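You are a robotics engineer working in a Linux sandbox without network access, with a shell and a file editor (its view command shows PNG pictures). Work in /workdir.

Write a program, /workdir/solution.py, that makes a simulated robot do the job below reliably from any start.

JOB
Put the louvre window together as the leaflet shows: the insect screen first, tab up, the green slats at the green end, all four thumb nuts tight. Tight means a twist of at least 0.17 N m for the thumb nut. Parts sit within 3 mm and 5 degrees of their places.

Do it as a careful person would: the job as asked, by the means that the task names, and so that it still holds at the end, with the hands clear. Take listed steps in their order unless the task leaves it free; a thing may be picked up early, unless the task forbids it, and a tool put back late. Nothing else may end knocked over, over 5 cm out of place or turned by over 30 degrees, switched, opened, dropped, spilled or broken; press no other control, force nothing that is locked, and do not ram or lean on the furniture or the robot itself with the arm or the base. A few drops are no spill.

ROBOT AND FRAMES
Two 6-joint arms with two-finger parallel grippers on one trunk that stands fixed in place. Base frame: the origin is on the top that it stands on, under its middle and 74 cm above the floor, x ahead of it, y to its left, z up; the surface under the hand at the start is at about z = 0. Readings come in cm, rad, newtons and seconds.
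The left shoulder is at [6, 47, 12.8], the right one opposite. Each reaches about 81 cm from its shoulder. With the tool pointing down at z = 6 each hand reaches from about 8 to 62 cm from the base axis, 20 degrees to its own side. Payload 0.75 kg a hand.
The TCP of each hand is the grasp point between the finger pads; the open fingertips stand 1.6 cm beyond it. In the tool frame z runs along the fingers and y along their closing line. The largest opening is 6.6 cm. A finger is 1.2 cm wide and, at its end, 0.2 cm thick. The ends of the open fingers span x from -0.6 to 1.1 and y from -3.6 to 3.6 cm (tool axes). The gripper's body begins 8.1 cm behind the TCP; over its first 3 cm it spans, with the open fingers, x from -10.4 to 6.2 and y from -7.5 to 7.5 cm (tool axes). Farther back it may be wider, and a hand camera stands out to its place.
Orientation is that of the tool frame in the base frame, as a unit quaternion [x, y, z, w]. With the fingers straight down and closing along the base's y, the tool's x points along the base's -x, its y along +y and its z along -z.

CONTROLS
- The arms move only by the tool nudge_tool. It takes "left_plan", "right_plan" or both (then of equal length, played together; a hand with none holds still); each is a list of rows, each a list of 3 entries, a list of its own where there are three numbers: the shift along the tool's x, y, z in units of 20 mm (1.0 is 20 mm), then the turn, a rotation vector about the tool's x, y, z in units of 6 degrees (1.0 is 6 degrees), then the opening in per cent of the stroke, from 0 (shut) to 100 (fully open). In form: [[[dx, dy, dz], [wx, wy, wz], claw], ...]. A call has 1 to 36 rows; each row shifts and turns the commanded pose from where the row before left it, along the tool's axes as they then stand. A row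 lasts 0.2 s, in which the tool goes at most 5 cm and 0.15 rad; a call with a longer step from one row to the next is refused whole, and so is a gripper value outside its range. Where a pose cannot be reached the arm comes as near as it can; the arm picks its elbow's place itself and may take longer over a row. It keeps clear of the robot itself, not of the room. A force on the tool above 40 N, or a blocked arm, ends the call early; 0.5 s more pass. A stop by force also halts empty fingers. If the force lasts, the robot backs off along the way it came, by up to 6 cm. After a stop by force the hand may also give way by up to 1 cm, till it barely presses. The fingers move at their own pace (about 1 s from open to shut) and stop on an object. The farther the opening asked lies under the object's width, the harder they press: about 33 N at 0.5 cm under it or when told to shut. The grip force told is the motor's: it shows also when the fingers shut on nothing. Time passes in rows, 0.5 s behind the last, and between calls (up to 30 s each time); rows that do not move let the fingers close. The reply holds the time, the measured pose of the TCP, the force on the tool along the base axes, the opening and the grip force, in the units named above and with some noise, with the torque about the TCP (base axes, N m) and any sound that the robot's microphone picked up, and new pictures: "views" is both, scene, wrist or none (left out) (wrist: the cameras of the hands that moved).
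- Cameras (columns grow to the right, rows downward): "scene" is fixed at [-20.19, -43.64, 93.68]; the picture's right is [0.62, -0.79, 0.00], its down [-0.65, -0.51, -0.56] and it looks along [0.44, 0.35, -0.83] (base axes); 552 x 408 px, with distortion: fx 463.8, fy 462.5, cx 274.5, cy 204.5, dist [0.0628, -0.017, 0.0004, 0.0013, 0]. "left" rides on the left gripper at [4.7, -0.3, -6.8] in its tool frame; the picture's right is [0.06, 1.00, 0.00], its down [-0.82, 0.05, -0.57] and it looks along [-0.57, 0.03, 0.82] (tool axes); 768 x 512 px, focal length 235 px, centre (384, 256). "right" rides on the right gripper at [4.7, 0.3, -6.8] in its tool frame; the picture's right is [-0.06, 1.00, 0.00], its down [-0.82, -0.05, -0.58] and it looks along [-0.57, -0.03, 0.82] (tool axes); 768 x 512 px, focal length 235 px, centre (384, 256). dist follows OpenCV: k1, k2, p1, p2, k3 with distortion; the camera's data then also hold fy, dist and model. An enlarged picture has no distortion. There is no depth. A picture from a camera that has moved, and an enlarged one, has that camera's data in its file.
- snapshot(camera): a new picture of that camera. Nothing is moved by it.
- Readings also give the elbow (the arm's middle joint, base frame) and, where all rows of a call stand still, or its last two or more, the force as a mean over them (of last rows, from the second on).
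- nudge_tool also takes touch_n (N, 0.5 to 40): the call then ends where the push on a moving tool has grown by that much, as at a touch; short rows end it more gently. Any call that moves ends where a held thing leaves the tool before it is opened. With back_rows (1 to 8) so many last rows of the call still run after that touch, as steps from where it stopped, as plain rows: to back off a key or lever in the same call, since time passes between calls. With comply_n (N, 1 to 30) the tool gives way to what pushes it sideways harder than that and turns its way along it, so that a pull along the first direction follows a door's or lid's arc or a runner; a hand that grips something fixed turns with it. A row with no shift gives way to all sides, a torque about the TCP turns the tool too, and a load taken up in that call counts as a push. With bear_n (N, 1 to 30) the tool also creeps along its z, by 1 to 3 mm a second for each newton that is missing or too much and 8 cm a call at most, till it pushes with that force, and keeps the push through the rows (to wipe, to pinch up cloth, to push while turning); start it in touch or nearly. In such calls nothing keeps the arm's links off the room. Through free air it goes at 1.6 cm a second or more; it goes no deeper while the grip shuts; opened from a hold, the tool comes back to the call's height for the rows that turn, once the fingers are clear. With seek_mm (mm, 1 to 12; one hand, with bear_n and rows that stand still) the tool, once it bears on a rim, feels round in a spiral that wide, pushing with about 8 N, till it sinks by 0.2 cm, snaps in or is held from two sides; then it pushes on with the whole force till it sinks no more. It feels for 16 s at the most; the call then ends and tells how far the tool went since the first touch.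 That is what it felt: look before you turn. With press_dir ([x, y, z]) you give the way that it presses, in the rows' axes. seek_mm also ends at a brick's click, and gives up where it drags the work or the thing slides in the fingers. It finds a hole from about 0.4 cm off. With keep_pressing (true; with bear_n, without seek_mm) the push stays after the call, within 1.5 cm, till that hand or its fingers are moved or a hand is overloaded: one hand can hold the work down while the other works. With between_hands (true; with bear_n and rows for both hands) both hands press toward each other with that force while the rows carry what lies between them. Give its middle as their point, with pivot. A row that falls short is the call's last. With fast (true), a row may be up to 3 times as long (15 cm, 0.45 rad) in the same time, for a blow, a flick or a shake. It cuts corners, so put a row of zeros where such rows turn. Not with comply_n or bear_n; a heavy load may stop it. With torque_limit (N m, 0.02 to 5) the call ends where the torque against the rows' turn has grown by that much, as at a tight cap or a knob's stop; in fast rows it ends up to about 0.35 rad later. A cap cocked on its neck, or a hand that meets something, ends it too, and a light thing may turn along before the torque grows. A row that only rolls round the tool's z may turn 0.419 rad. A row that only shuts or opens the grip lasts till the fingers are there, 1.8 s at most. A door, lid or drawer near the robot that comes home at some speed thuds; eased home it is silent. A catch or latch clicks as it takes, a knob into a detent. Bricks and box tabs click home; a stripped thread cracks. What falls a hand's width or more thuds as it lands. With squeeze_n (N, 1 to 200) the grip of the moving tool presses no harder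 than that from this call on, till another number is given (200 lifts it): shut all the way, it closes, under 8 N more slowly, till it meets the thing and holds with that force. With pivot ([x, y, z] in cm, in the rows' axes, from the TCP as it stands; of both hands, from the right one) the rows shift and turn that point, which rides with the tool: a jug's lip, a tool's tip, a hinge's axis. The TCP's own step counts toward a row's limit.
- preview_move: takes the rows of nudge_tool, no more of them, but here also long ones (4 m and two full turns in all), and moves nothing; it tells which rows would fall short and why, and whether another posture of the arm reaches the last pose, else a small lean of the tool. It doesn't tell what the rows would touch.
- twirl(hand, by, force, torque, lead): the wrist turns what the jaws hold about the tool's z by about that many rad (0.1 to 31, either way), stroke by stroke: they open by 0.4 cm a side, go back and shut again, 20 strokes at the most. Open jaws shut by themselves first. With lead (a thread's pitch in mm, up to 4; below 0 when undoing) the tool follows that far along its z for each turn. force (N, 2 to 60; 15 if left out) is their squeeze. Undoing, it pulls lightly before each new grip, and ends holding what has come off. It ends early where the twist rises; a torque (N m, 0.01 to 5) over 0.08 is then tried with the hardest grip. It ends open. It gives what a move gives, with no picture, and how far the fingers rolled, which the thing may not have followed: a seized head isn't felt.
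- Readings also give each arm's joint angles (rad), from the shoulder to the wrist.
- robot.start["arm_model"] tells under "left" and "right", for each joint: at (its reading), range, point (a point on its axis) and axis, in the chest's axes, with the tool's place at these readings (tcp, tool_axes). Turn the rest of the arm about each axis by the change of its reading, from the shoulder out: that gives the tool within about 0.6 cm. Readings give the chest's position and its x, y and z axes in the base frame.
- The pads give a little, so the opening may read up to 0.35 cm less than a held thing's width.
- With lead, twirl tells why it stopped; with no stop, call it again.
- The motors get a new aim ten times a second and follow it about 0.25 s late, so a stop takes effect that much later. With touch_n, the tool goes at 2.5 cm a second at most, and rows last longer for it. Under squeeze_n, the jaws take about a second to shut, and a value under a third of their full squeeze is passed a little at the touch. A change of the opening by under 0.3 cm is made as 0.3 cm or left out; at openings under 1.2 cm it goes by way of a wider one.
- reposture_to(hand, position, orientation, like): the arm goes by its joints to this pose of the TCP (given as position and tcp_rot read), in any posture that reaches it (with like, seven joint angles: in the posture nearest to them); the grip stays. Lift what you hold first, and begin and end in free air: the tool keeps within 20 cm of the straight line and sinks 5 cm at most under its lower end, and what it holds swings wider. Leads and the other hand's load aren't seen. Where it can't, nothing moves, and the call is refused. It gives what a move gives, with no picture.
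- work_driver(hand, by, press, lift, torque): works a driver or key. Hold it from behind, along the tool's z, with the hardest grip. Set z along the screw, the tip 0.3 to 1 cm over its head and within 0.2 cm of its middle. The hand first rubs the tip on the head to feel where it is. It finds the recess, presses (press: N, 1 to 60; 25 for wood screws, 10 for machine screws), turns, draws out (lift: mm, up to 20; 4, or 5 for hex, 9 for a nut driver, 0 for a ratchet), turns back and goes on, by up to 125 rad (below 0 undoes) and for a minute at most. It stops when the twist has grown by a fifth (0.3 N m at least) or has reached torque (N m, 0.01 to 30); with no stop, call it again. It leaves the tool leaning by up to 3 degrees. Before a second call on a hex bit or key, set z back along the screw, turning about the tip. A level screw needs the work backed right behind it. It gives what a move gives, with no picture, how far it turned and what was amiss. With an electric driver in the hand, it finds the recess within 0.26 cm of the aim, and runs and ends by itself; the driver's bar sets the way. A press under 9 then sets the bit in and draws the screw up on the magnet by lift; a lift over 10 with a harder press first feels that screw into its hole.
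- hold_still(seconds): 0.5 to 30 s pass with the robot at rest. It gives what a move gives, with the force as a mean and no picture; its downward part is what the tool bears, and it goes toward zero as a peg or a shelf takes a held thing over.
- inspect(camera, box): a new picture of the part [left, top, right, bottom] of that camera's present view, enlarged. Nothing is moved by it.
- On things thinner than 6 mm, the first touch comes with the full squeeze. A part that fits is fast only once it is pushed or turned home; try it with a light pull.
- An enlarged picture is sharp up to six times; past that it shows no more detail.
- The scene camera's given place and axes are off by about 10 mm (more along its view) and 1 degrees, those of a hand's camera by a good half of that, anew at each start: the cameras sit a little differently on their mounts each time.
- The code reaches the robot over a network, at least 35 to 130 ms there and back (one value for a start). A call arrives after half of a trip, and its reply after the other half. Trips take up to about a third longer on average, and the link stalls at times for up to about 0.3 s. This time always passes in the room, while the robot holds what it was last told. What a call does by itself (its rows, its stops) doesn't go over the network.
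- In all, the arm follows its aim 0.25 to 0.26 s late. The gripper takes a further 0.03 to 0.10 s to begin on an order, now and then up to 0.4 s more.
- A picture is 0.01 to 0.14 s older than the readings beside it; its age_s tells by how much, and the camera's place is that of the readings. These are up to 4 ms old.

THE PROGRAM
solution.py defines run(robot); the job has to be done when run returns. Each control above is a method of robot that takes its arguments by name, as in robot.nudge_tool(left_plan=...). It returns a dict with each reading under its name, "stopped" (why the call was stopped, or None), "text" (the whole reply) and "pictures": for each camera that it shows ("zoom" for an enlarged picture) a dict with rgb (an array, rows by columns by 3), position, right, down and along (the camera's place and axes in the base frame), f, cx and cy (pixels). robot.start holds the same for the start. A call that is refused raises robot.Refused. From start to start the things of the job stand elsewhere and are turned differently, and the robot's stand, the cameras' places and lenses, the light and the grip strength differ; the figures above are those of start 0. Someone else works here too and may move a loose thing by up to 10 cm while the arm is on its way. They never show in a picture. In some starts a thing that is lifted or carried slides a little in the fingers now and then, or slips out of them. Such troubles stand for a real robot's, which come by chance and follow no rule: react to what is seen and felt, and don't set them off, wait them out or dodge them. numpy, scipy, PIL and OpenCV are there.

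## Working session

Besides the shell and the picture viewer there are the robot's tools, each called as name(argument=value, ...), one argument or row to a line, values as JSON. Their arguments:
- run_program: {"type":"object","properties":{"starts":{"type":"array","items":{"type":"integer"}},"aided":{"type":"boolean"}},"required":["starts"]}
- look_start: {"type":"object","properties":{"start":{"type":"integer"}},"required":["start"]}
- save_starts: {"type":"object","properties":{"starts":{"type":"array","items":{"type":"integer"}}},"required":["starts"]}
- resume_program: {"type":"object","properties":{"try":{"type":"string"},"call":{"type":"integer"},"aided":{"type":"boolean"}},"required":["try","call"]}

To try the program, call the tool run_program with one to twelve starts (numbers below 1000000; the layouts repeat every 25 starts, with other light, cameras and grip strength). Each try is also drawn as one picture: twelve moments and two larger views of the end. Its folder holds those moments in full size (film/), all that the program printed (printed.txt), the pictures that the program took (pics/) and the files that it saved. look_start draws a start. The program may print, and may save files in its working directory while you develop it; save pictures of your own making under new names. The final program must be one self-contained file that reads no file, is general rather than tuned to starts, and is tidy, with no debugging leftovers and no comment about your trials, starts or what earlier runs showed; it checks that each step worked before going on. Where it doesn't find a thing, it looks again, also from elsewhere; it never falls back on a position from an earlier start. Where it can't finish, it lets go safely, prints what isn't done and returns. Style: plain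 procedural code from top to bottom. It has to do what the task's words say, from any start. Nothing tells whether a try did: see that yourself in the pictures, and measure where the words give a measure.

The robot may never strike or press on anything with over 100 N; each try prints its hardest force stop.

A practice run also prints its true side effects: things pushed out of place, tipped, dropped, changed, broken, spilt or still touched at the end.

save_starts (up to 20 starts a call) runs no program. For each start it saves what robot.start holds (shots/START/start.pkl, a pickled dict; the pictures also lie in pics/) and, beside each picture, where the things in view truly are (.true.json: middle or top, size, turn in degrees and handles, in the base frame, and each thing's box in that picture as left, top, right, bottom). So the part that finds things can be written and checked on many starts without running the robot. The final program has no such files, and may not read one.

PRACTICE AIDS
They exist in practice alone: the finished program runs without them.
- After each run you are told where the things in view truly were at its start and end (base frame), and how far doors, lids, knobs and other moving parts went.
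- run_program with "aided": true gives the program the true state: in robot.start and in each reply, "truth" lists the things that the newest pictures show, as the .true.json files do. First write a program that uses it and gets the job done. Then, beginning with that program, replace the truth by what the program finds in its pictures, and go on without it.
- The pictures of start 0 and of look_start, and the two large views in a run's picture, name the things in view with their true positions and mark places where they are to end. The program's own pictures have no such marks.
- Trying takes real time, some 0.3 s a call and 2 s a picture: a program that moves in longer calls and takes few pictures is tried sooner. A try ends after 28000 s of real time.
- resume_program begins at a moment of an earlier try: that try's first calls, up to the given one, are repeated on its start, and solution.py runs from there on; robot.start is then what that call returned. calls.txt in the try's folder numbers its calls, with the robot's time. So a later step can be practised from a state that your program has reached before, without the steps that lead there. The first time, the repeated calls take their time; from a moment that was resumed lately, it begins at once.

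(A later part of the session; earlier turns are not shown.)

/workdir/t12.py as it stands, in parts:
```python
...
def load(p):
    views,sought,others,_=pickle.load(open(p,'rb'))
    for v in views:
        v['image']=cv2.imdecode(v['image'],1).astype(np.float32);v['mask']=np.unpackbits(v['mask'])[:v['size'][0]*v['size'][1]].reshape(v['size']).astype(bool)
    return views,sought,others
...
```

```bash
cd /workdir && sed -n 1085,1165p solution.py; sed -n 1264,1290p solution.py; sed -n 1425,1483p solution.py; sed -n 1685,1788p solution.py
```

```text
    relax(arm)


def shut_on(arm, thickness, squeeze=200):
    """Shuts the fingers; tells whether they hold something of this thickness."""
    set_grip(arm, 0, squeeze_n=squeeze)
    return max(thickness - 0.35, 0.4 * thickness) < arm["width"] < thickness + 0.15


def take(arm, thing, grasp, opening, thickness, others=(), radius=4, by_edges=False):
    """Grips a thing at a pose given in its own axes, checking on the way that it still lies there, and gives its
    pose in the tool's axes. By its edges it is taken gently, with the fingertips past them or on what it lies on."""
    tips = np.array([(0, side * opening / 2, TIPS) for side in (1, -1)])
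    for _ in range(4):
        before, arm["opening"] = thing["T"], opening / STROKE * 100
        travel(arm, thing["T"] @ grasp @ pose(-EZ * 5))
        if not spot(look(arm)[0], thing, others, radius) or gap(before, thing["T"])[0] > 3:
            raise RuntimeError(f"the {thing['kind']} is no longer where it was")
        if gap(before, thing["T"])[0] > 1.5:
            continue
        settle(arm, thing["seen"] @ grasp, (thing["seen"] @ grasp)[:3, 2], tips, (0.1, 0.15, 0.12), 4)
        before = thing["T"]
        there = spot(look(arm)[0], thing, others, 0) and gap(before, thing["T"])[0] < 0.4
        if there and gap(arm["tool"], thing["seen"] @ grasp)[0] < 0.7:
            for width in (opening, thickness + 0.2) if by_edges and grasp[2, 3] > TIPS else ():
                set_grip(arm, width)
                send(arm, still_rows(arm, 8), bear_n=4)
            if shut_on(arm, thickness, 15 if by_edges else 200):
                grip = inv(arm["tool"]) @ thing["seen"]
                return shifted(grip, EY * (inv(grasp) - grip)[1, 3])
            set_grip(arm, opening)
        back_off(arm, 5)
    raise RuntimeError(f"the {thing['kind']} could not be gripped")


def back_off(arm, distance):
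    move(arm, in_reach(arm, arm["tool"] @ pose(-EZ * distance)), step=1, free=False)


def hold(arm, part, grip):
    arm.update({"held": part, "grip": grip, "held width": arm["width"]})


def lift(arm, part, grip):
    hold(arm, part, grip)
    part["taken from"] = arm["tool"] @ grip
    move(arm, shifted(arm["tool"], EZ * 2.5), step=0.6, free=False)


def set_down(arm, T, opening):
    """Lowers the held part till it rests at this pose, and lets go."""
    goal = T @ inv(arm["grip"])
    settle(arm, shifted(goal, EZ * 0.4), -EZ, arm["grip"][None, :3, 3], (0.2, 0.2, 0.3), 3)
    move(arm, shifted(goal, -EZ * 0.15), step=0.3, free=False)
    let_go(arm, opening)


def put_back(arm):
    """Lowers the held part to where it was taken from, feeling to both sides for a slot on the way."""
    goal = arm["held"]["taken from"] @ inv(arm["grip"])
    settle(arm, shifted(goal, EZ * 1.6), -EZ, arm["grip"][None, :3, 3], (0.1, 0.07, 0.3), 4)
    feeling = ((1.1, 0), (1, 0.4), (0.9, -0.4), (0.7, 0), (0, 0))
    move(arm, *[shifted(goal, EZ * z + goal[:3, 1] * aside) for z, aside in feeling], step=0.2, free=False)
    let_go(arm, min(arm["width"] + 1.5, STROKE))
    back_off(arm, 6)


def hand_over(giver, taker, grasp, thickness):
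    """The other hand takes the held part in the air, at a pose given in the part's own axes."""
    part, taker["opening"] = giver["held"], 55.0
    goal = part["T"] @ grasp
    travel(taker, goal @ pose(-EZ * 7))
    settle(taker, goal, goal[:3, 2], np.zeros((1, 3)), (0.2, 0.15, 0.2), 3)
    if not shut_on(taker, thickness):
        raise RuntimeError(f"the {part['kind']} could not be handed over")
    grip = inv(taker["tool"]) @ part["T"]
    let_go(giver, min(giver["width"] + 2, STROKE))
    hold(taker, part, shifted(grip, EY * (inv(grasp) - grip)[1, 3]))
    back_off(giver, 7)


def facing(T, yaw):
    """This pose or its half turn, whichever points more nearly this way."""
    return T if abs(wrap(yaw_of(T) - yaw)) <= np.pi / 2 else T @ flat(0, 0, np.pi)


def fit_screen(left, right, frame, screen, again):
    """The right hand takes the screen by its tab and lowers it past the side bars and the rails onto the ledges."""
    screen["place"] = inv(frame["T"]) @ facing(frame["T"], 0) @ pose(EZ * LEDGE_H)
    corners, heading = np.array([(x, y, 0) for x, y in oblong(SCREEN_L, SCREEN_W)]), yaw_of(screen["place"])
    if not right["held"]:
        if again:
            locate(right, screen, [frame], [frame["T"] @ screen["place"]])
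        else:
            find(right, screen, 90 * DEG, [frame])
        screen["T"] = facing(screen["T"], yaw_of(frame["T"] @ screen["place"]))
        if in_place(frame, screen, inv(frame["T"]) @ screen["T"], corners):
            return
        grasp = upright(0, 0, TIPS + 0.85, 90 * DEG)
        lift(right, screen, take(right, screen, grasp, 3.5, 2 * TAB_HALF[0], [frame], 0 if again else 4))
    bring(right, frame, flat(0, 0, heading, STUD_TOP + 1.5))
    watch(left, frame["T"][:3, 3] + EZ * 6, -70 * DEG, 42 * DEG, 35)
    relate(frame, screen, right, left)
    enter(right, frame, left, flat(0, 0, heading, FRAME_H), EY, corners)
    enter(right, frame, left, flat(0, 0, heading, RAIL_H), EX, corners, guided=True)
    leave(right, frame, left, corners, 3.0)


    watch(right, apply(frame["T"], groove(k, 8.6)[:3, 3] + EZ * 2), 110 * DEG, (50 if k < 5 else 38) * DEG, 24)


def finish_slat(left, right, frame, slat, k, corners):
    """Checks from both sides that a slat which stands in its grooves has slid home, and else pushes it there."""
    frame["seen"], slat["T"], left["opening"] = frame["T"], frame["T"] @ slat["place"], 25.0
    travel(left, in_reach(left, frame["T"] @ groove(k, 9) @ slat_grasp()))
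    watch_groove(right, frame, k)
    if not in_place(frame, slat, relate(frame, slat, left, right), corners):
        hold(left, slat, take(left, slat, slat_grasp(), 2.4, 2 * SLAT[1], [frame], 0))
        leave(left, frame, right, corners, 1.5)


def fit_slat(left, right, frame, rack, k, again):
    """The left hand takes the next slat from the board and slides it down the k-th pair of grooves."""
    slat, ends = rack["slats"][k], np.array([(e * SLAT[0], 0, 0) for e in (1, -1)])
    if not again:
        rack["shape"], stand = rack_shape(rack["slats"][k:]), slot(slat["number"])
        lift(left, slat, take(left, rack, stand @ slat_grasp(), 2.4, 2 * SLAT[1], [frame]) @ stand)
    elif not left["held"] and not right["held"]:
        rack["shape"] = rack_shape(rack["slats"][k + 1:])
        find(left, rack, -60 * DEG, [frame])
        lying = locate_slat(left, frame, rack, slat)
        offset = inv(frame["T"] @ slat["place"]) @ slat["T"]
        if abs(offset[1, 1]) > 0.97 and (np.abs(offset[:3, 3]) < (4, 0.7, 4)).all():
            finish_slat(left, right, frame, slat, k, ends + EZ * SLAT[2])
            return
        recover_slat(left, rack, slat, lying, rack["slats"][k + 1:], [rack, frame])
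    if slat.get("badly held"):
        change_grip(left, right, slat)
    bring(left, frame, groove(k, 9))
    watch_groove(right, frame, k)
    relate(frame, slat, left, right)
    mouth = (FRAME_H - GROOVE_END[2]) / np.sin(GROOVE_SLOPE)
    enter(left, frame, right, groove(k, mouth), EX, ends, bias=(0, 0.12, 0))
    leave(left, frame, right, ends + EZ * SLAT[2], 1.5)


def fit_strip(left, right, frame, strip, side, again):
    """The right hand lays a cover strip over the two studs of one side bar."""
    strip["place"], flush = [flat(0, side * STUD_Y, np.pi, z) for z in (FRAME_H, STUD_TOP)]
    holes = np.array([(e * STUD_X, 0, 0) for e in (1, -1)])
    if not right["held"]:
        if again:
            locate(right, strip, [frame], [frame["T"] @ strip["place"]])
        else:
            find(right, strip, 45 * DEG, [frame])
        if in_place(frame, strip, facing(inv(frame["T"]) @ strip["T"], np.pi), holes):
            return
        strip["T"] = facing(strip["T"], 30 * DEG)
        grasp = upright(-2.2, 0, TIPS + (0.05 if strip["T"][2, 3] > 0.9 else 0.3), 0)
        lift(right, strip, take(right, strip, grasp, 4.0, 2 * STRIP[1], (), 0 if again else 4))
    bring(right, frame, flush @ pose(EZ * 2))
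    watch(left, apply(frame["T"], (-2, side * STUD_Y, STUD_TOP)), (-50 if side > 0 else -115) * DEG, 42 * DEG, 28)
    relate(frame, strip, right, left)
    enter(right, frame, left, flush, EX, holes, aside=(-0.1, 0.1, 0))
    leave(right, frame, left, holes, 4.0)
    park(left)

    return max(twists)


def fit_nut(left, right, frame, rack, nut, stud, again):
    """The hand that is nearer to the stud screws a thumb nut onto it and checks its twist and its seat."""
    if not left["held"] and not right["held"]:
        fetch_nut((left, right), frame, rack, nut, stud)
    arm, watcher = by_distance((left, right), apply(frame["T"], (*stud, 0)))
    if right["held"]:
        arm, watcher = right, left
    elif left["held"] and arm is right:
        pass_nut(left, right, frame, nut)
    base = start_nut(arm, frame, watcher, stud) if arm["held"] else resume_nut(arm, frame, watcher, nut, stud)
    twist_reached = tighten(arm, frame, base)
    let_go(arm, 4.0)
    nut["T"] = flat(*arm["tool"][:2, 3], 0, frame["seen"][2, 3] + SEAT)
    frame["seen"] = shifted(frame["seen"], (nut["T"] - frame["seen"] @ nut["place"])[:3, 3])
    back_off(arm, 3)
    place = relate(frame, nut, arm, watcher)
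    if twist_reached < 1.35 * TIGHT or gap(place, nut["place"])[0] > 0.3:
        raise RuntimeError("a thumb nut is not tight")
    print(f"A thumb nut is tight, at {twist_reached:.2f} N m.")
    build_in(frame, nut)
    frame["T"] = flat(*frame["seen"][:2, 3], yaw_of(frame["seen"]))
    park(right)


# ---------------------------------------------------------------- the job

def stand_clear(arms):
    """Draws both hands back from the work and parks them; what they hold they keep."""
    for arm in sorted(arms, key=lambda hand: hand["held"] is not None):
        if not arm["held"]:
            set_grip(arm, min(arm["width"] + 1.5, STROKE))
        if arm["tool"][2, 3] < 15 or arm["other"]["held"]:
            back_off(arm, 7)
        park(arm)


def persist(step, left, right, frame, *things):
    """Does a step; where it goes wrong, looks where the frame is and begins it anew."""
    for tries in range(6):
        try:
            if tries:
                stand_clear((left, right))
                looker = left if right["held"] else right
                find(looker, frame, -looker["side"] * 55 * DEG)
                park(looker)
            return step(left, right, frame, *things, again=tries > 0)
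        except RuntimeError as trouble:
            last = trouble
    raise last


def give_up(arms):
    """Puts what the hands hold back where it was taken, and parks them."""
    stand_clear(arms)
    for arm in arms:
        if arm["held"]:
            travel(arm, shifted(arm["held"]["taken from"] @ inv(arm["grip"]), EZ * 3))
            put_back(arm)
            park(arm)


def run(robot):
    left, right = arms = wake(robot)
    frame = {"kind": "frame", "shape": frame_shape(), "T": flat(31, -5, 0), "parts": []}
    undone = ["the insect screen", "the slats", "the cover strips", "the thumb nuts"]
    try:
        calibrate(arms, frame)
        rack = survey_rack(left, frame)
        park(left)

        screen = {"kind": "screen", "shape": screen_shape(), "T": flat(*frame["T"][:2, 3] - (0, 23), 0)}
        persist(fit_screen, left, right, frame, screen)
        park(left)
        undone.pop(0)

        persist(turn_frame, left, right, frame, rack)
        persist(close_up_frame, left, right, frame, rack)
        park(right)
        for k in range(6):
            persist(fit_slat, left, right, frame, rack, k)
        park(left)
        undone.pop(0)

        for side in (1, -1):
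            strip = {"kind": "strip", "shape": strip_shape(), "T": flat(36, frame["T"][1, 3] - 36, 0, STRIP_REST)}
            persist(fit_strip, left, right, frame, strip, side)
        park(right)
        undone.pop(0)

        rack["shape"] = rack_shape([])
        for stud in ((-STUD_X, STUD_Y), (STUD_X, -STUD_Y), (STUD_X, STUD_Y), (-STUD_X, -STUD_Y)):
            persist(fit_nut, left, right, frame, rack, {}, stud)
        undone.pop(0)
        park(left)
        print("The louvre window is together.")
    except (RuntimeError, robot.Refused) as trouble:
        print(f"Stopped, as {trouble}. Not done: {', '.join(undone) or 'parking the hands'}.")
        try:
            give_up(arms)
        except (RuntimeError, robot.Refused) as trouble:
            print(f"The hands could not be cleared, as {trouble}.")
```

```bash
cd /workdir && for d in runs/072_start*; do echo "$d: $(awk '{print $4}' $d/calls.txt | sort | uniq -c | tr '\n' ' ') end $(tail -1 $d/calls.txt)"; done; awk 'NF>4' runs/072_start*/calls.txt | head -30
```

```text
runs/072_start301:     732 nudge_tool     131 reposture_to  end 863 1769.4 s reposture_to
runs/072_start303:     571 nudge_tool      97 reposture_to  end 668 1420.1 s reposture_to
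runs/072_start304:     594 nudge_tool      96 reposture_to  end 690 1454.4 s reposture_to
runs/072_start308:     577 nudge_tool      91 reposture_to  end 668 1369.6 s reposture_to
runs/072_start310:     628 nudge_tool     100 reposture_to  end 728 1473.1 s reposture_to
runs/072_start313:     614 nudge_tool      91 reposture_to  end 705 1489.0 s reposture_to
runs/072_start315:     623 nudge_tool     102 reposture_to  end 725 1503.1 s reposture_to
runs/072_start317:     645 nudge_tool      89 reposture_to  end 734 1461.3 s reposture_to
runs/072_start320:     576 nudge_tool      91 reposture_to  end 667 1397.1 s reposture_to
runs/072_start321:     648 nudge_tool     104 reposture_to  end 752 1536.1 s reposture_to
runs/072_start322:     584 nudge_tool      90 reposture_to  end 674 1380.1 s reposture_to
runs/072_start324:     619 nudge_tool     104 reposture_to  end 723 1520.2 s reposture_to
```

View /workdir/runs/072_start301/film.png

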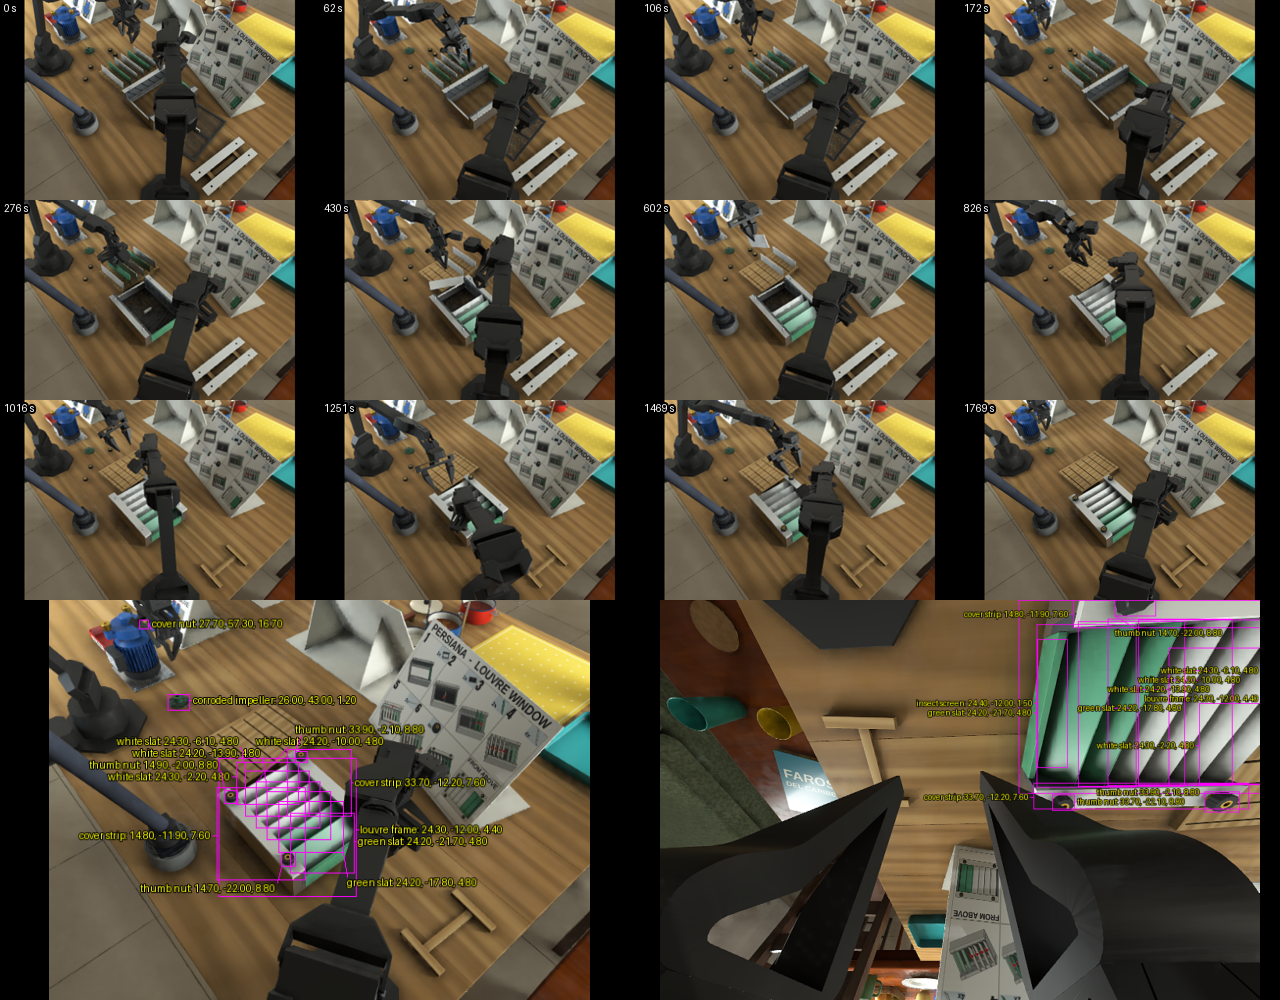

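```bash
cd /workdir && sed -n 856,862p solution.py; sed -n 1014,1066p solution.py; sed -n 1485,1590p solution.py; cat runs/072_start301/pics/$(ls runs/072_start301/pics | grep json | sed -n 20p)
```

```text
def viewpoint(target, yaw, dip, distance):
    """The tool pose from which the camera sees the target just below the fingertips."""
    T = upright(0, 0, 0, yaw, np.pi / 2 - dip - 20 * DEG)
    sight = turn(EZ * yaw) @ (np.cos(dip), 0, -np.sin(dip))
    return shifted(T, target - distance * sight - apply(T, (4.7, 0, -6.8)))


def watch(arm, target, yaw, dip, distance):
    """Takes an empty hand to where its camera has the target in full view."""
    arm["opening"] = 100.0
    travel(arm, in_reach(arm, viewpoint(target, yaw, dip, distance)), 18)


def find(arm, thing, yaw, others=()):
    """Looks for a thing from above where it is expected, and then from other places round about."""
    centre = thing["T"][:3, 3]
    for shift, swing in (((0, 0, 0), 0), ((0, 0, 0), 40), ((-6, 8, 0), 0), ((-6, -8, 0), 25), ((7, 0, 0), 0)):
        watch(arm, centre + shift, yaw + arm["side"] * swing * DEG, 68 * DEG, 30)
        view = look(arm)[0]
        if spot(view, thing, others, 22):
            return view
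    raise RuntimeError(f"the {thing['kind']} was not found")


def right_way_up(T, height):
    """The pose of a part that is the same both ways up, with its z pointing upward."""
    return T if T[2, 2] > 0 else T @ pose(EZ * height, turn(EX * np.pi))


def fit_freely(views, thing, guess, others):
    """Fits a thing that may lie any way to these views; gives the result and its pose."""
    eyes, trial = [dict(view) for view in views], dict(thing, T=guess)
    for reach, play in ((12, 1.0), (6, 0.5)):
        freedoms = [freedom([trial], trial["T"], 0.7 * play, np.array([10, 4, 3]) * DEG * play)]
        freedoms += [freedom([eye], eye["tool"], 0.1 * play, 0.2 * DEG * play) for eye in eyes]
        result = fit(eyes, [trial], freedoms, others, reach)[0]
    face = apply(trial["T"], [(x, y, 0.2) for x in range(-7, 8) for y in (-2, -1, 0, 1, 2)])
    square = [eye for eye in eyes if abs(unit(eye["T"][:3, 3] - trial["T"][:3, 3]) @ trial["T"][:3, 2]) > 0.3]
    wood = thing["kind"] == "slat" and any(tint(eye, face) @ (1, 0, -1) > 0.28 for eye in square)
    return (0.0, 0) if wood or result[1] < 50 else result, trial["T"]


def locate(arm, thing, others, guesses=()):
    """Finds how a part lies, level or not, that may have fallen between where it was taken and where it was last."""
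    first, last = thing.get("taken from", thing["T"])[:3, 3], thing["T"][:3, 3]
    thickness = thing["shape"]["boxes"][0, 1, 2]
    for place in (last, first, (first + last) / 2 + EX * 6, (first + last) / 2 - EX * 6):
        centre, views = np.append(place[:2], 2.0), []
        for swing in (-35, 35):
            watch(arm, centre, bearing(arm, centre) + swing * DEG, 62 * DEG, 30)
            views += look(arm)
        near = [T for T in (*guesses, *search_fallen(views, thing, others, centre, 12)) if gap(T, pose(centre))[0] < 20]
        fits = [((0.0, 0), thing["T"])] + [fit_freely(views, thing, T, others) for T in near]
        result, T = max(fits, key=lambda item: merit(item[0]))
        if result[0] > max(LEAST_SHARE[thing["kind"]], 0.66):
            T = right_way_up(T, thickness)
            thing["T"] = flat(*apply(T, EZ * thickness)[:2], yaw_of(T)) if T[2, 3] < 0.3 and T[2, 2] > 0.9 else T
            return
    raise RuntimeError(f"the {thing['kind']} was not found")

def by_distance(arms, point):
    return sorted(arms, key=lambda arm: np.linalg.norm(point - arm["shoulder"]))


def overlook(arms, centre, dip, distance):
    """A view of this place from the hand that is nearer to it; the other one makes room."""
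    arm, idle = by_distance(arms, centre)
    park(idle)
    watch(arm, centre, bearing(arm, centre), dip, distance)
    return look(arm)[0]


def nuts_in_sight(view, centre, others, ways):
    """The loose nuts round a place, on the table, the board or a cover strip; the nearest comes first. The ways
    in which they may lie are given as quarter turns from upright."""
    found, nuts = [], []
    for z in (0, BOARD_H, SEAT):
        for turns in ways:
            kind, form = ("wheel", wheel_shape()) if turns == 1 else ("nut", nut_shape(turns == 2))
            model = {"kind": kind, "shape": form, "T": flat(*centre[:2], 0, z), "turns": turns}
            found += [(share - 0.04 * turns, dict(model, T=T)) for T, _, share in sightings(view, model, others, 20)
                      if z == 0 or inside(T[:3, 3] - EZ * 0.3, others)]
    for share, nut in sorted(found, key=lambda item: -item[0]):
        if all(gap(nut["T"], other["T"])[0] > 2 for other in nuts):
            nuts.append(nut)
    return sorted(nuts, key=lambda nut: np.linalg.norm(nut["T"][:3, 3] - centre))


def find_nuts(arms, frame, rack, places):
    """Looks at these places, round the board and round the frame till it sees a loose nut, last for one on its rim;
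    gives it and its neighbours."""
    by_board = ((3, 15), (20, 8), (-16, 8), (-8, 17), (13, 17), (-22, -2), (20, -3))
    around = [rack["T"][:3, 3] + (x, y, 0) for x, y in by_board]
    around += [frame["T"][:3, 3] + (x, y, 0) for x, y in ((-14, 0), (0, -19), (16, -6))]
    for ways in ((0, 2), (1,)):
        for centre in np.maximum([*places, *around], (8, -60, 0)) * (1, 1, 0):
            for nut in nuts_in_sight(overlook(arms, centre, 72 * DEG, 32), centre, [frame, rack], ways):
                place = nut["T"][:3, 3]
                nuts = nuts_in_sight(overlook(arms, place, 52 * DEG, 22), place, [frame, rack], ways)
                if nuts and np.linalg.norm(nuts[0]["T"][:3, 3] - place) < 3:
                    return nuts
    raise RuntimeError("a thumb nut was not found")


def nut_grasp(yaw, lean=0.0, height=0.95):
    return upright(0, 0, height, yaw, lean) @ pose(-EZ)


def nut_approach(arm, frame, rack, nuts):
    """How to turn and lean the hand over the first nut so that it has room; it leans only where it must."""
    T = nuts[0]["T"]
    blocks = [(frame, (FRAME_L, FRAME_W, STUD_TOP)), (rack, (*BOARD_HALF, BOARD_H))]
    blocks = [(thing["T"], size) for thing, size in blocks if not inside(T[:3, 3] - EZ * 0.3, [thing]) or T[2, 3] < 1]
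    blocks += [(other["T"], (NUT_R, NUT_R, NUT_H)) for other in nuts[1:]]
    hand = [(x, y, z) for z, ends, half in HAND for x in ends for y in np.linspace(-half, half, 5)]

    def worth(way):
        tool, room = T @ nut_grasp(*way), 1.5
        for place, size in blocks:
            beyond = np.abs(apply(inv(place) @ tool, hand)) - size
            room = min(room, (np.linalg.norm(np.maximum(beyond, 0), axis=1) + np.minimum(beyond.max(1), 0)).min())
        strain = 20 * sum(gap(in_reach(arm, tool), tool)) + 0.3 * abs(way[0] - ahead)
        return room - strain - (way[1] != 0) - abs(way[1])

    ahead = wrap(bearing(arm, T[:3, 3]) - yaw_of(T))
    yaws = [np.pi * round(ahead / np.pi)] if nuts[0]["turns"] == 1 else ahead + np.arange(-90, 91, 15) * DEG
    return max(((yaw, lean * DEG) for yaw in yaws for lean in range(-24, 25, 8)), key=worth)


def turn_nut_over(arm, nut, stand):
    """Rolls a nut that stands between the open fingers from its top onto its rim, and from there onto its hub."""
    for middle, grip_height, next_middle in ((0.6, 0.9, NUT_R), (NUT_R, NUT_R, 0.98))[-nut["turns"]:]:
        grasp, rest = stand @ nut_grasp(0, -37 * DEG, grip_height), stand @ pose(EZ * next_middle, turn(-EY * 85 * DEG))
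        move(arm, shifted(arm["tool"], EZ), shifted(grasp, EZ))
        settle(arm, grasp, -EZ, EZ[None], (0.15, 0.2, 0.15), 4)
        if not shut_on(arm, 2 * NUT_R):
            raise RuntimeError("a thumb nut could not be turned over")
        hold(arm, nut, inv(arm["tool"]) @ stand @ pose(EZ * middle))
        move(arm, shifted(arm["tool"], EZ * 1.2), shifted(rest @ inv(arm["grip"]), EZ * 1.2))
        set_down(arm, rest, 4.4)


def fetch_nut(arms, frame, rack, nut, stud):
    """Takes a loose nut from straight above, unless one sits on the stud already. One that has fallen over, or that
    the hand has to lean for, is first stood in the open: on the board, or where the screen lay."""
    places = [nut[key][:3, 3] for key in ("T", "taken from") if key in nut]
    for _ in range(4):
        nuts = find_nuts(arms, frame, rack, places)
        nut.update(nuts[0])
        if np.linalg.norm(apply(inv(frame["T"]), nut["T"][:3, 3])[:2] - stud) < 1:
            return
        arm = by_distance(arms, nut["T"][:3, 3])[0]
        yaw, lean = nut_approach(arm, frame, rack, nuts)
        lift(arm, nut, take(arm, nut, nut_grasp(yaw, lean), 4.0, 2 * NUT_R, [frame, rack]))
        if not lean and not nut["turns"]:
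            return
        stand = flat(*rack["T"][:2, 3], 0, BOARD_H) if arm["side"] > 0 else flat(*frame["T"][:2, 3] + (8, -22), 0)
        travel(arm, shifted(stand @ flat(0, 0, -yaw) @ inv(arm["grip"]), EZ * 2))
        set_down(arm, stand @ flat(0, 0, -yaw), 4.4)
        if nut["turns"]:
            turn_nut_over(arm, nut, stand)
        back_off(arm, 5)
        places = [stand[:3, 3]]
    raise RuntimeError("no thumb nut could be taken upright")


{"position": [27.18, -18.07, 27.53], "right": [-0.7996, 0.6001, -0.0201], "down": [0.4752, 0.653, 0.5896], "along": [0.367, 0.462, -0.8074], "f": 234.6, "cx": 384.0, "cy": 256.0, "age_s": 0.089}
```

```bash
cd /workdir && cat > seq.py <<'E'
import sys,glob,json,numpy as np
for d in sys.argv[1:]:
    ps=sorted((int(p.split('/')[-1].split('_')[0]),p) for p in glob.glob(f'runs/{d}/pics/*.json') if 'scene' not in p and 'true' not in p)
    t={int(l.split()[0]):float(l.split()[1]) for l in open(f'runs/{d}/calls.txt')}
    print('==',d,len(ps))
    for i,p in ps:
        j=json.load(open(p));a=np.array(j['along']);pos=np.array(j['position'])
        yaw=np.degrees(np.arctan2(a[1],a[0]));dip=np.degrees(np.arcsin(-a[2]))
        s=1 if 'left' in p else -1
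        if abs(yaw+s*55)<7 and pos[2]>20 and i>45 and dip>45: print(i,t.get(i),p.split('/')[-1],np.round(pos,1),round(yaw),round(dip))
E
python3 seq.py $(ls runs | grep 072)
```

```text
== 072_start301 186
87 189.9 087_right.json [ 27.2 -18.1  27.5] 52 54
97 209.3 097_right.json [ 28.2 -43.6  28.3] 62 48
148 318.2 148_right.json [ 18.2 -19.5  27.4] 51 53
252 536.7 252_right.json [ 18.3 -20.4  27.5] 51 53
258 543.8 258_left.json [27.7 24.9 27.8] -56 53
281 593.3 281_right.json [ 18.2 -20.3  27.4] 51 53
286 608.4 286_left.json [27.6 25.  27.8] -56 53
419 870.7 419_right.json [ 18.2 -20.3  27.5] 51 53
821 1676.5 821_left.json [13.  32.1 30.2] -59 58
== 072_start303 149
79 180.2 079_right.json [ 23.6 -16.4  27.5] 50 52
89 198.5 089_right.json [ 29.3 -43.4  28.4] 58 46
138 307.8 138_right.json [ 18.4 -16.7  27.6] 51 51
== 072_start304 150
116 260.1 116_right.json [ 18.4 -14.2  27.9] 49 53
663 1401.2 663_left.json [10.7 37.1 30.6] -61 60
== 072_start308 145
118 253.3 118_right.json [ 18.  -14.6  27.9] 50 56
== 072_start310 154
117 252.2 117_right.json [ 18.3 -17.9  27.8] 52 53
679 1364.9 679_left.json [11.9 33.1 30.4] -62 57
== 072_start313 155
117 259.2 117_right.json [ 18.1 -15.   27.2] 48 51
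678 1425.9 678_left.json [11.  35.8 30. ] -62 56
== 072_start315 157
118 262.0 118_right.json [ 18.1 -23.   27.7] 52 53
134 292.7 134_right.json [ 18.5 -21.8  27.6] 52 53
== 072_start317 151
119 259.0 119_right.json [ 18.3 -13.3  27.4] 54 50
== 072_start320 145
116 255.0 116_right.json [ 18.2 -12.5  27.4] 53 49
641 1337.2 641_left.json [12.4 36.3 30.2] -50 56
== 072_start321 158
116 256.3 116_right.json [ 17.5 -18.1  28.1] 61 52
683 1386.5 683_left.json [11.2 33.  30.5] -61 61
== 072_start322 148
118 256.6 118_right.json [ 18.  -13.8  27.9] 51 56
== 072_start324 156
116 259.9 116_right.json [ 18.1 -18.3  27.2] 51 51
557 1165.8 557_left.json [10.5 39.  20.5] -53 69
676 1411.4 676_right.json [ 18.6 -20.   27.4] 51 51
```

```bash
cd /workdir && cat > sheet.py <<'E'
import sys,glob,cv2,numpy as np
out=sys.argv[1];tiles=[]
for spec in sys.argv[2:]:
    d,a,b=spec.split(':')
    ps=sorted((int(p.split('/')[-1].split('_')[0]),p) for p in glob.glob(f'runs/072_start{d}/pics/*.png') if 'scene' not in p)
    for i,p in ps:
        if int(a)<=i<=int(b):
            im=cv2.resize(cv2.imread(p)[::-1,::-1],(384,256),interpolation=cv2.INTER_AREA);im=(255*(im/255)**0.8).astype(np.uint8)
            cv2.putText(im,f'{d} {p.split("/")[-1][:-4]}',(5,15),0,0.5,(0,255,255),1);tiles.append(im)
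while len(tiles)%4: tiles.append(tiles[0]*0)
cv2.imwrite(out,np.vstack([np.hstack(tiles[k:k+4]) for k in range(0,len(tiles),4)]));print(len(tiles))
E
python3 sheet.py v/a.jpg 301:70:112 303:66:104; python3 sheet.py v/b.jpg 301:215:300; python3 sheet.py v/c.jpg 301:400:440 324:620:723
```

```text
12
20
28
```

View /workdir/v/a.jpg

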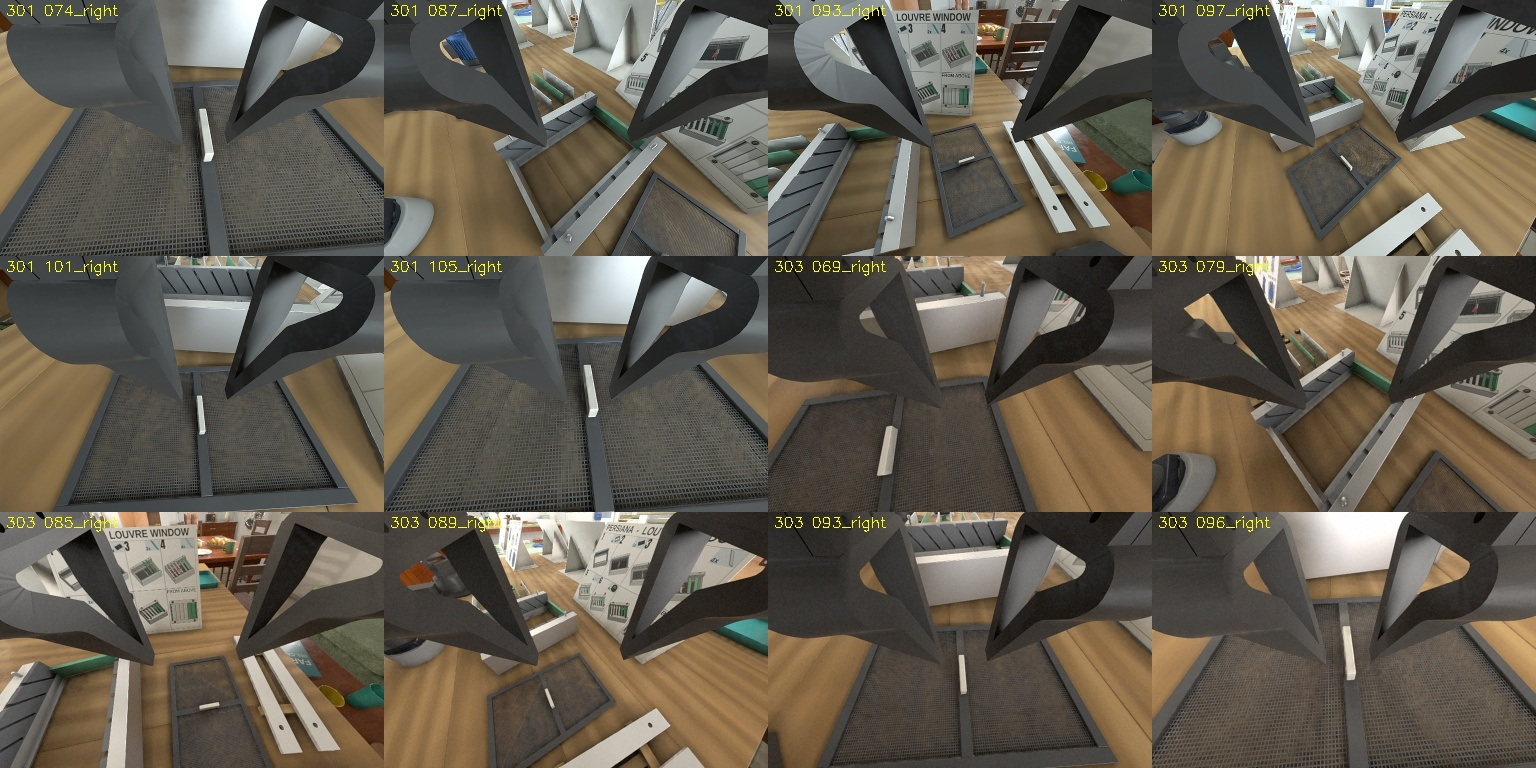

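View /workdir/v/b.jpg

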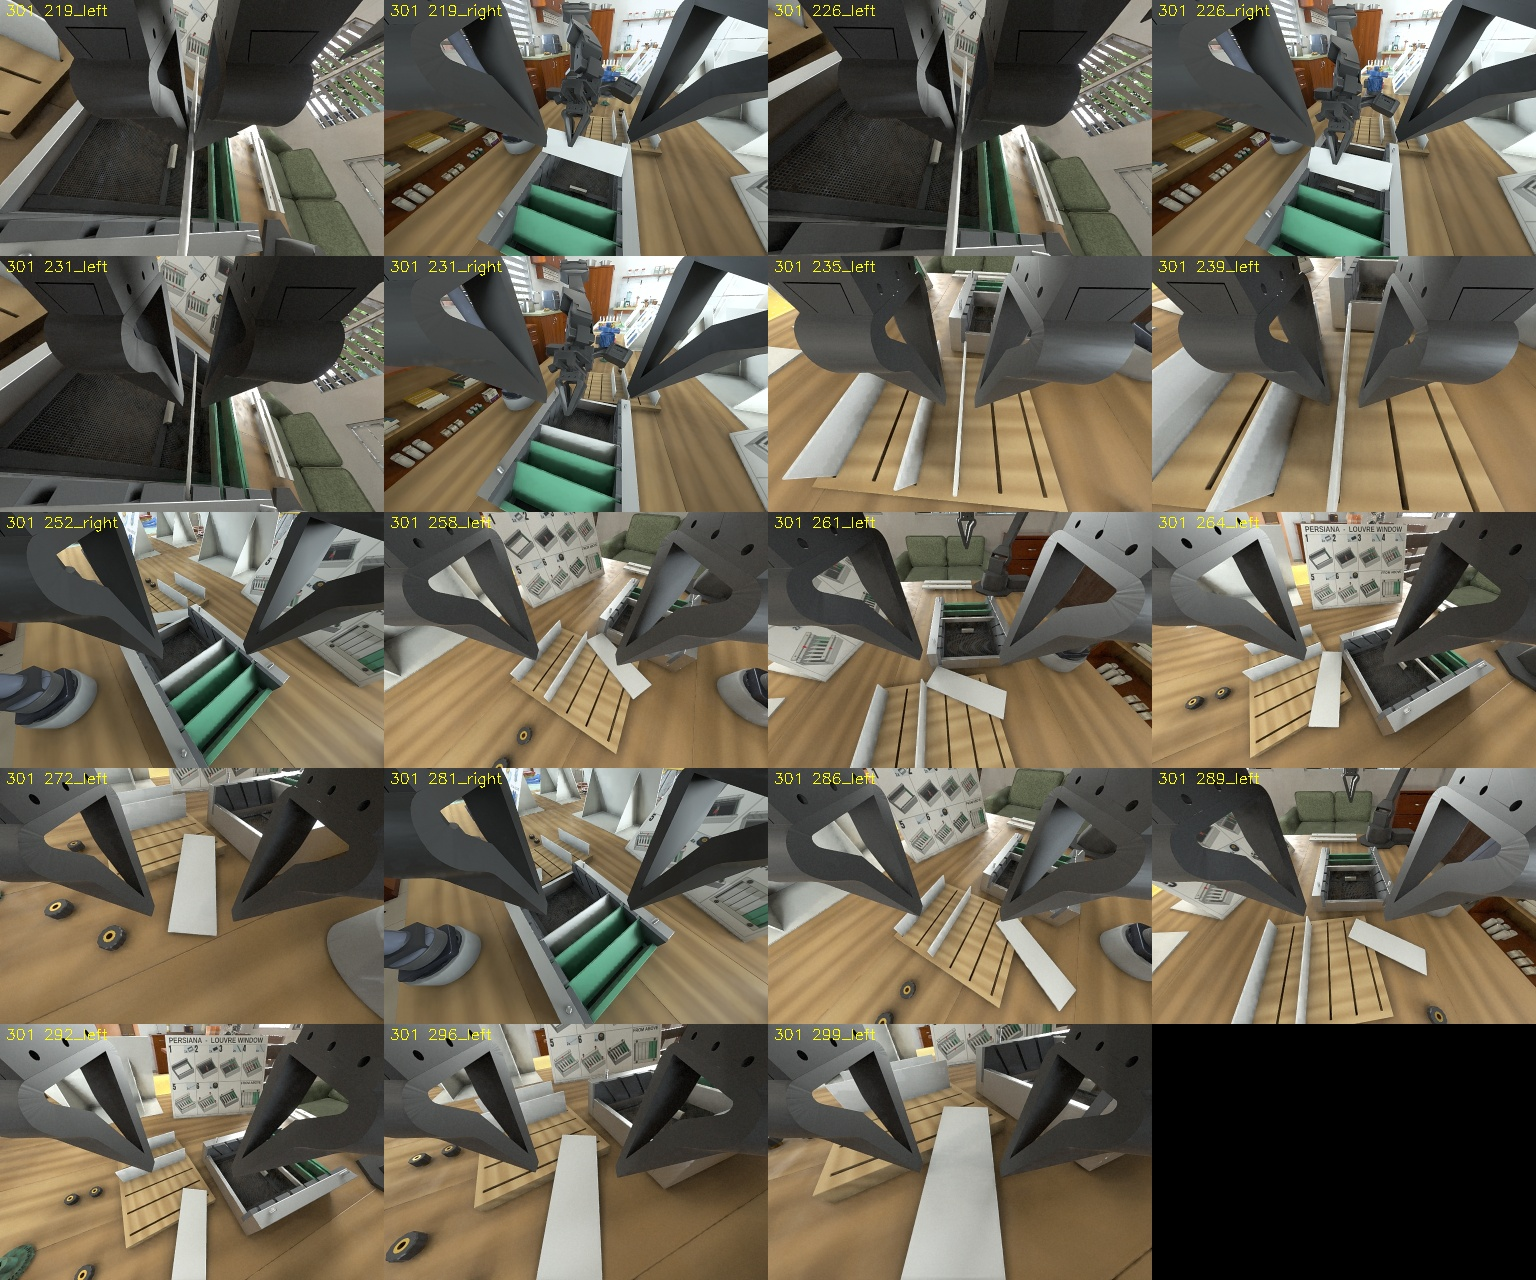

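View /workdir/v/c.jpg

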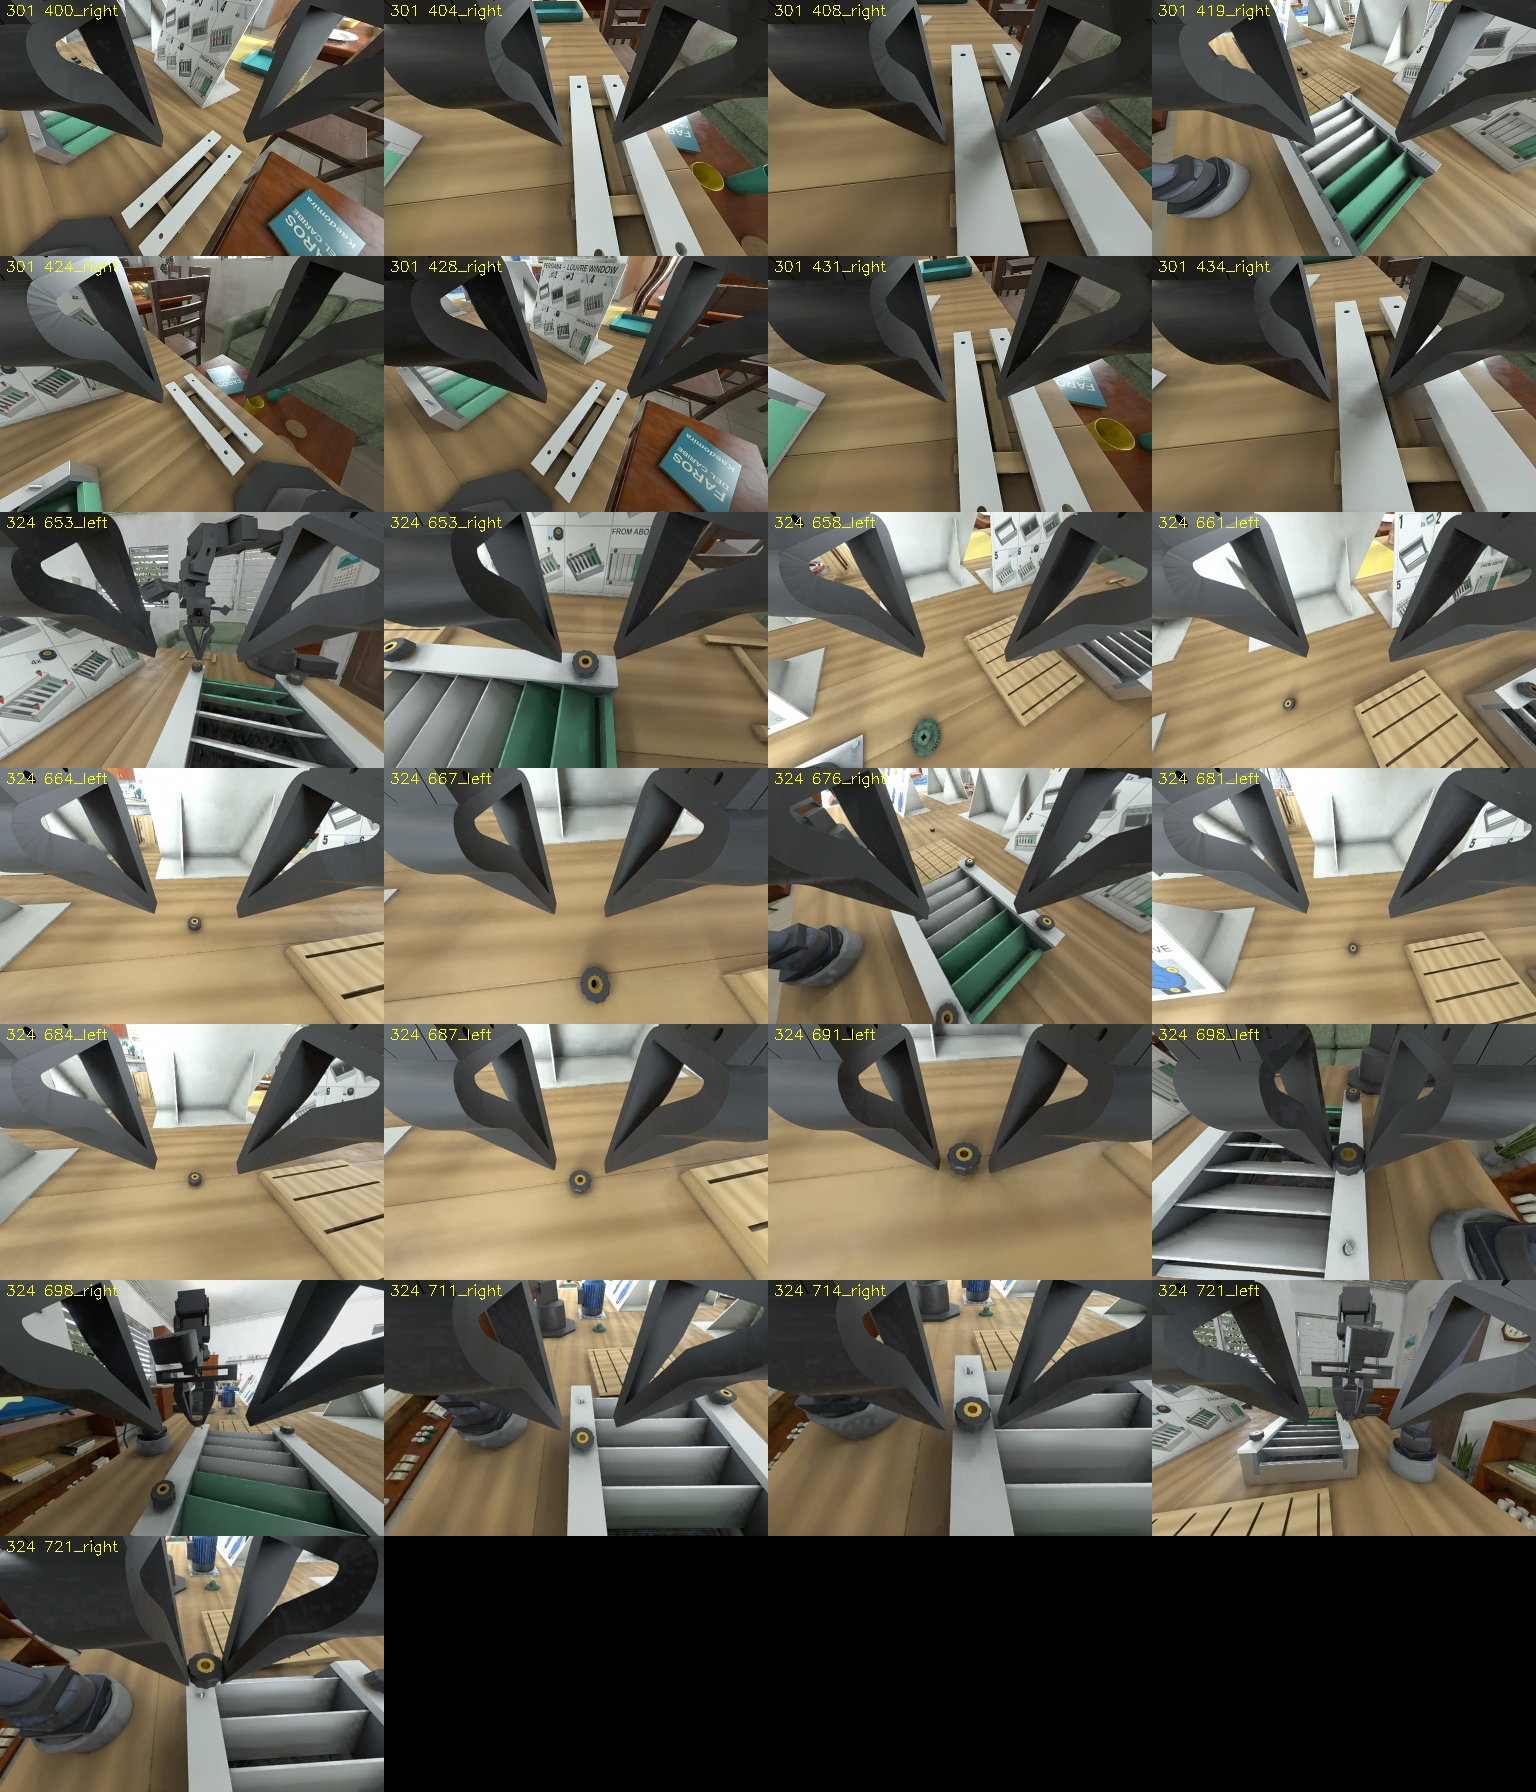

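```bash
cd /workdir && python3 sheet.py v/a.jpg 315:110:150 && sed -n 1318,1349p solution.py && python3 -m py_compile solution.py && cmp solution.py runs/072_start315/solution.py && echo identical
```

```text
8
def slide_frame(arm, frame, grip, *stages):
    """Slides the gripped frame through these poses, lets go and looks where it stands."""
    tools = [arm["tool"], *[T @ inv(grip) for T in stages]]
    follow(arm, [T for A, B in zip(tools, tools[1:]) for T in straight(A, B, 1.0)], free=False)
    let_go(arm, arm["width"] + 2.5)
    back_off(arm, 7)
    frame["T"] = stages[-1]
    find(arm, frame, 55 * DEG)


def turn_frame(left, right, frame, rack, again):
    """Slides the frame round till its grooves slope away from the left arm, which can then reach into them."""
    edge = apply(rack["T"], [(x, y, 0) for x, y in oblong(*BOARD_HALF)])[:, 1].min()
    goal = flat(25, min(edge - FRAME_L - 1.8, -4), -90 * DEG)
    side = -np.sign(frame["T"][1, 1] + 0.3 * frame["T"][0, 1])
    grip = take(right, frame, upright(0, side * STUD_Y, FRAME_H - 0.4, np.pi), 5.5, FRAME_W - LINER_IN)
    if gap(frame["T"], goal)[1] > 20 * DEG:
        slide_frame(right, frame, grip, *[flat(25, edge - 22, yaw_of(T)) for T in (frame["T"], goal)], goal)
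    else:
        slide_frame(right, frame, grip, goal @ flat(0, 0, 0.6 * yaw_of(inv(frame["T"]) @ goal)))    # the frame lags
    if gap(frame["T"], goal)[0] > 2.5 or gap(frame["T"], goal)[1] > 10 * DEG:
        raise RuntimeError("the frame could not be turned")


def close_up_frame(left, right, frame, rack, again):
    """Where the left hand has little reach to spare in the farthest groove, pushes the frame up to the board."""
    if posture(left, frame["T"] @ groove(0, -3) @ slat_grasp()) is None:
        grip = take(right, frame, upright(RAIL_IN + 0.4, 0, RAIL_H - 0.2, 90 * DEG), 3.5, FRAME_L - RAIL_IN)
        corners = apply(inv(rack["T"]) @ frame["T"], [(x, y, 0) for x, y in oblong(FRAME_L, FRAME_W)])
        room = np.abs(corners[:, 0]).min() - BOARD_HALF[0]
        slide_frame(right, frame, grip, shifted(right["tool"] @ grip, EY * room))

identical
```

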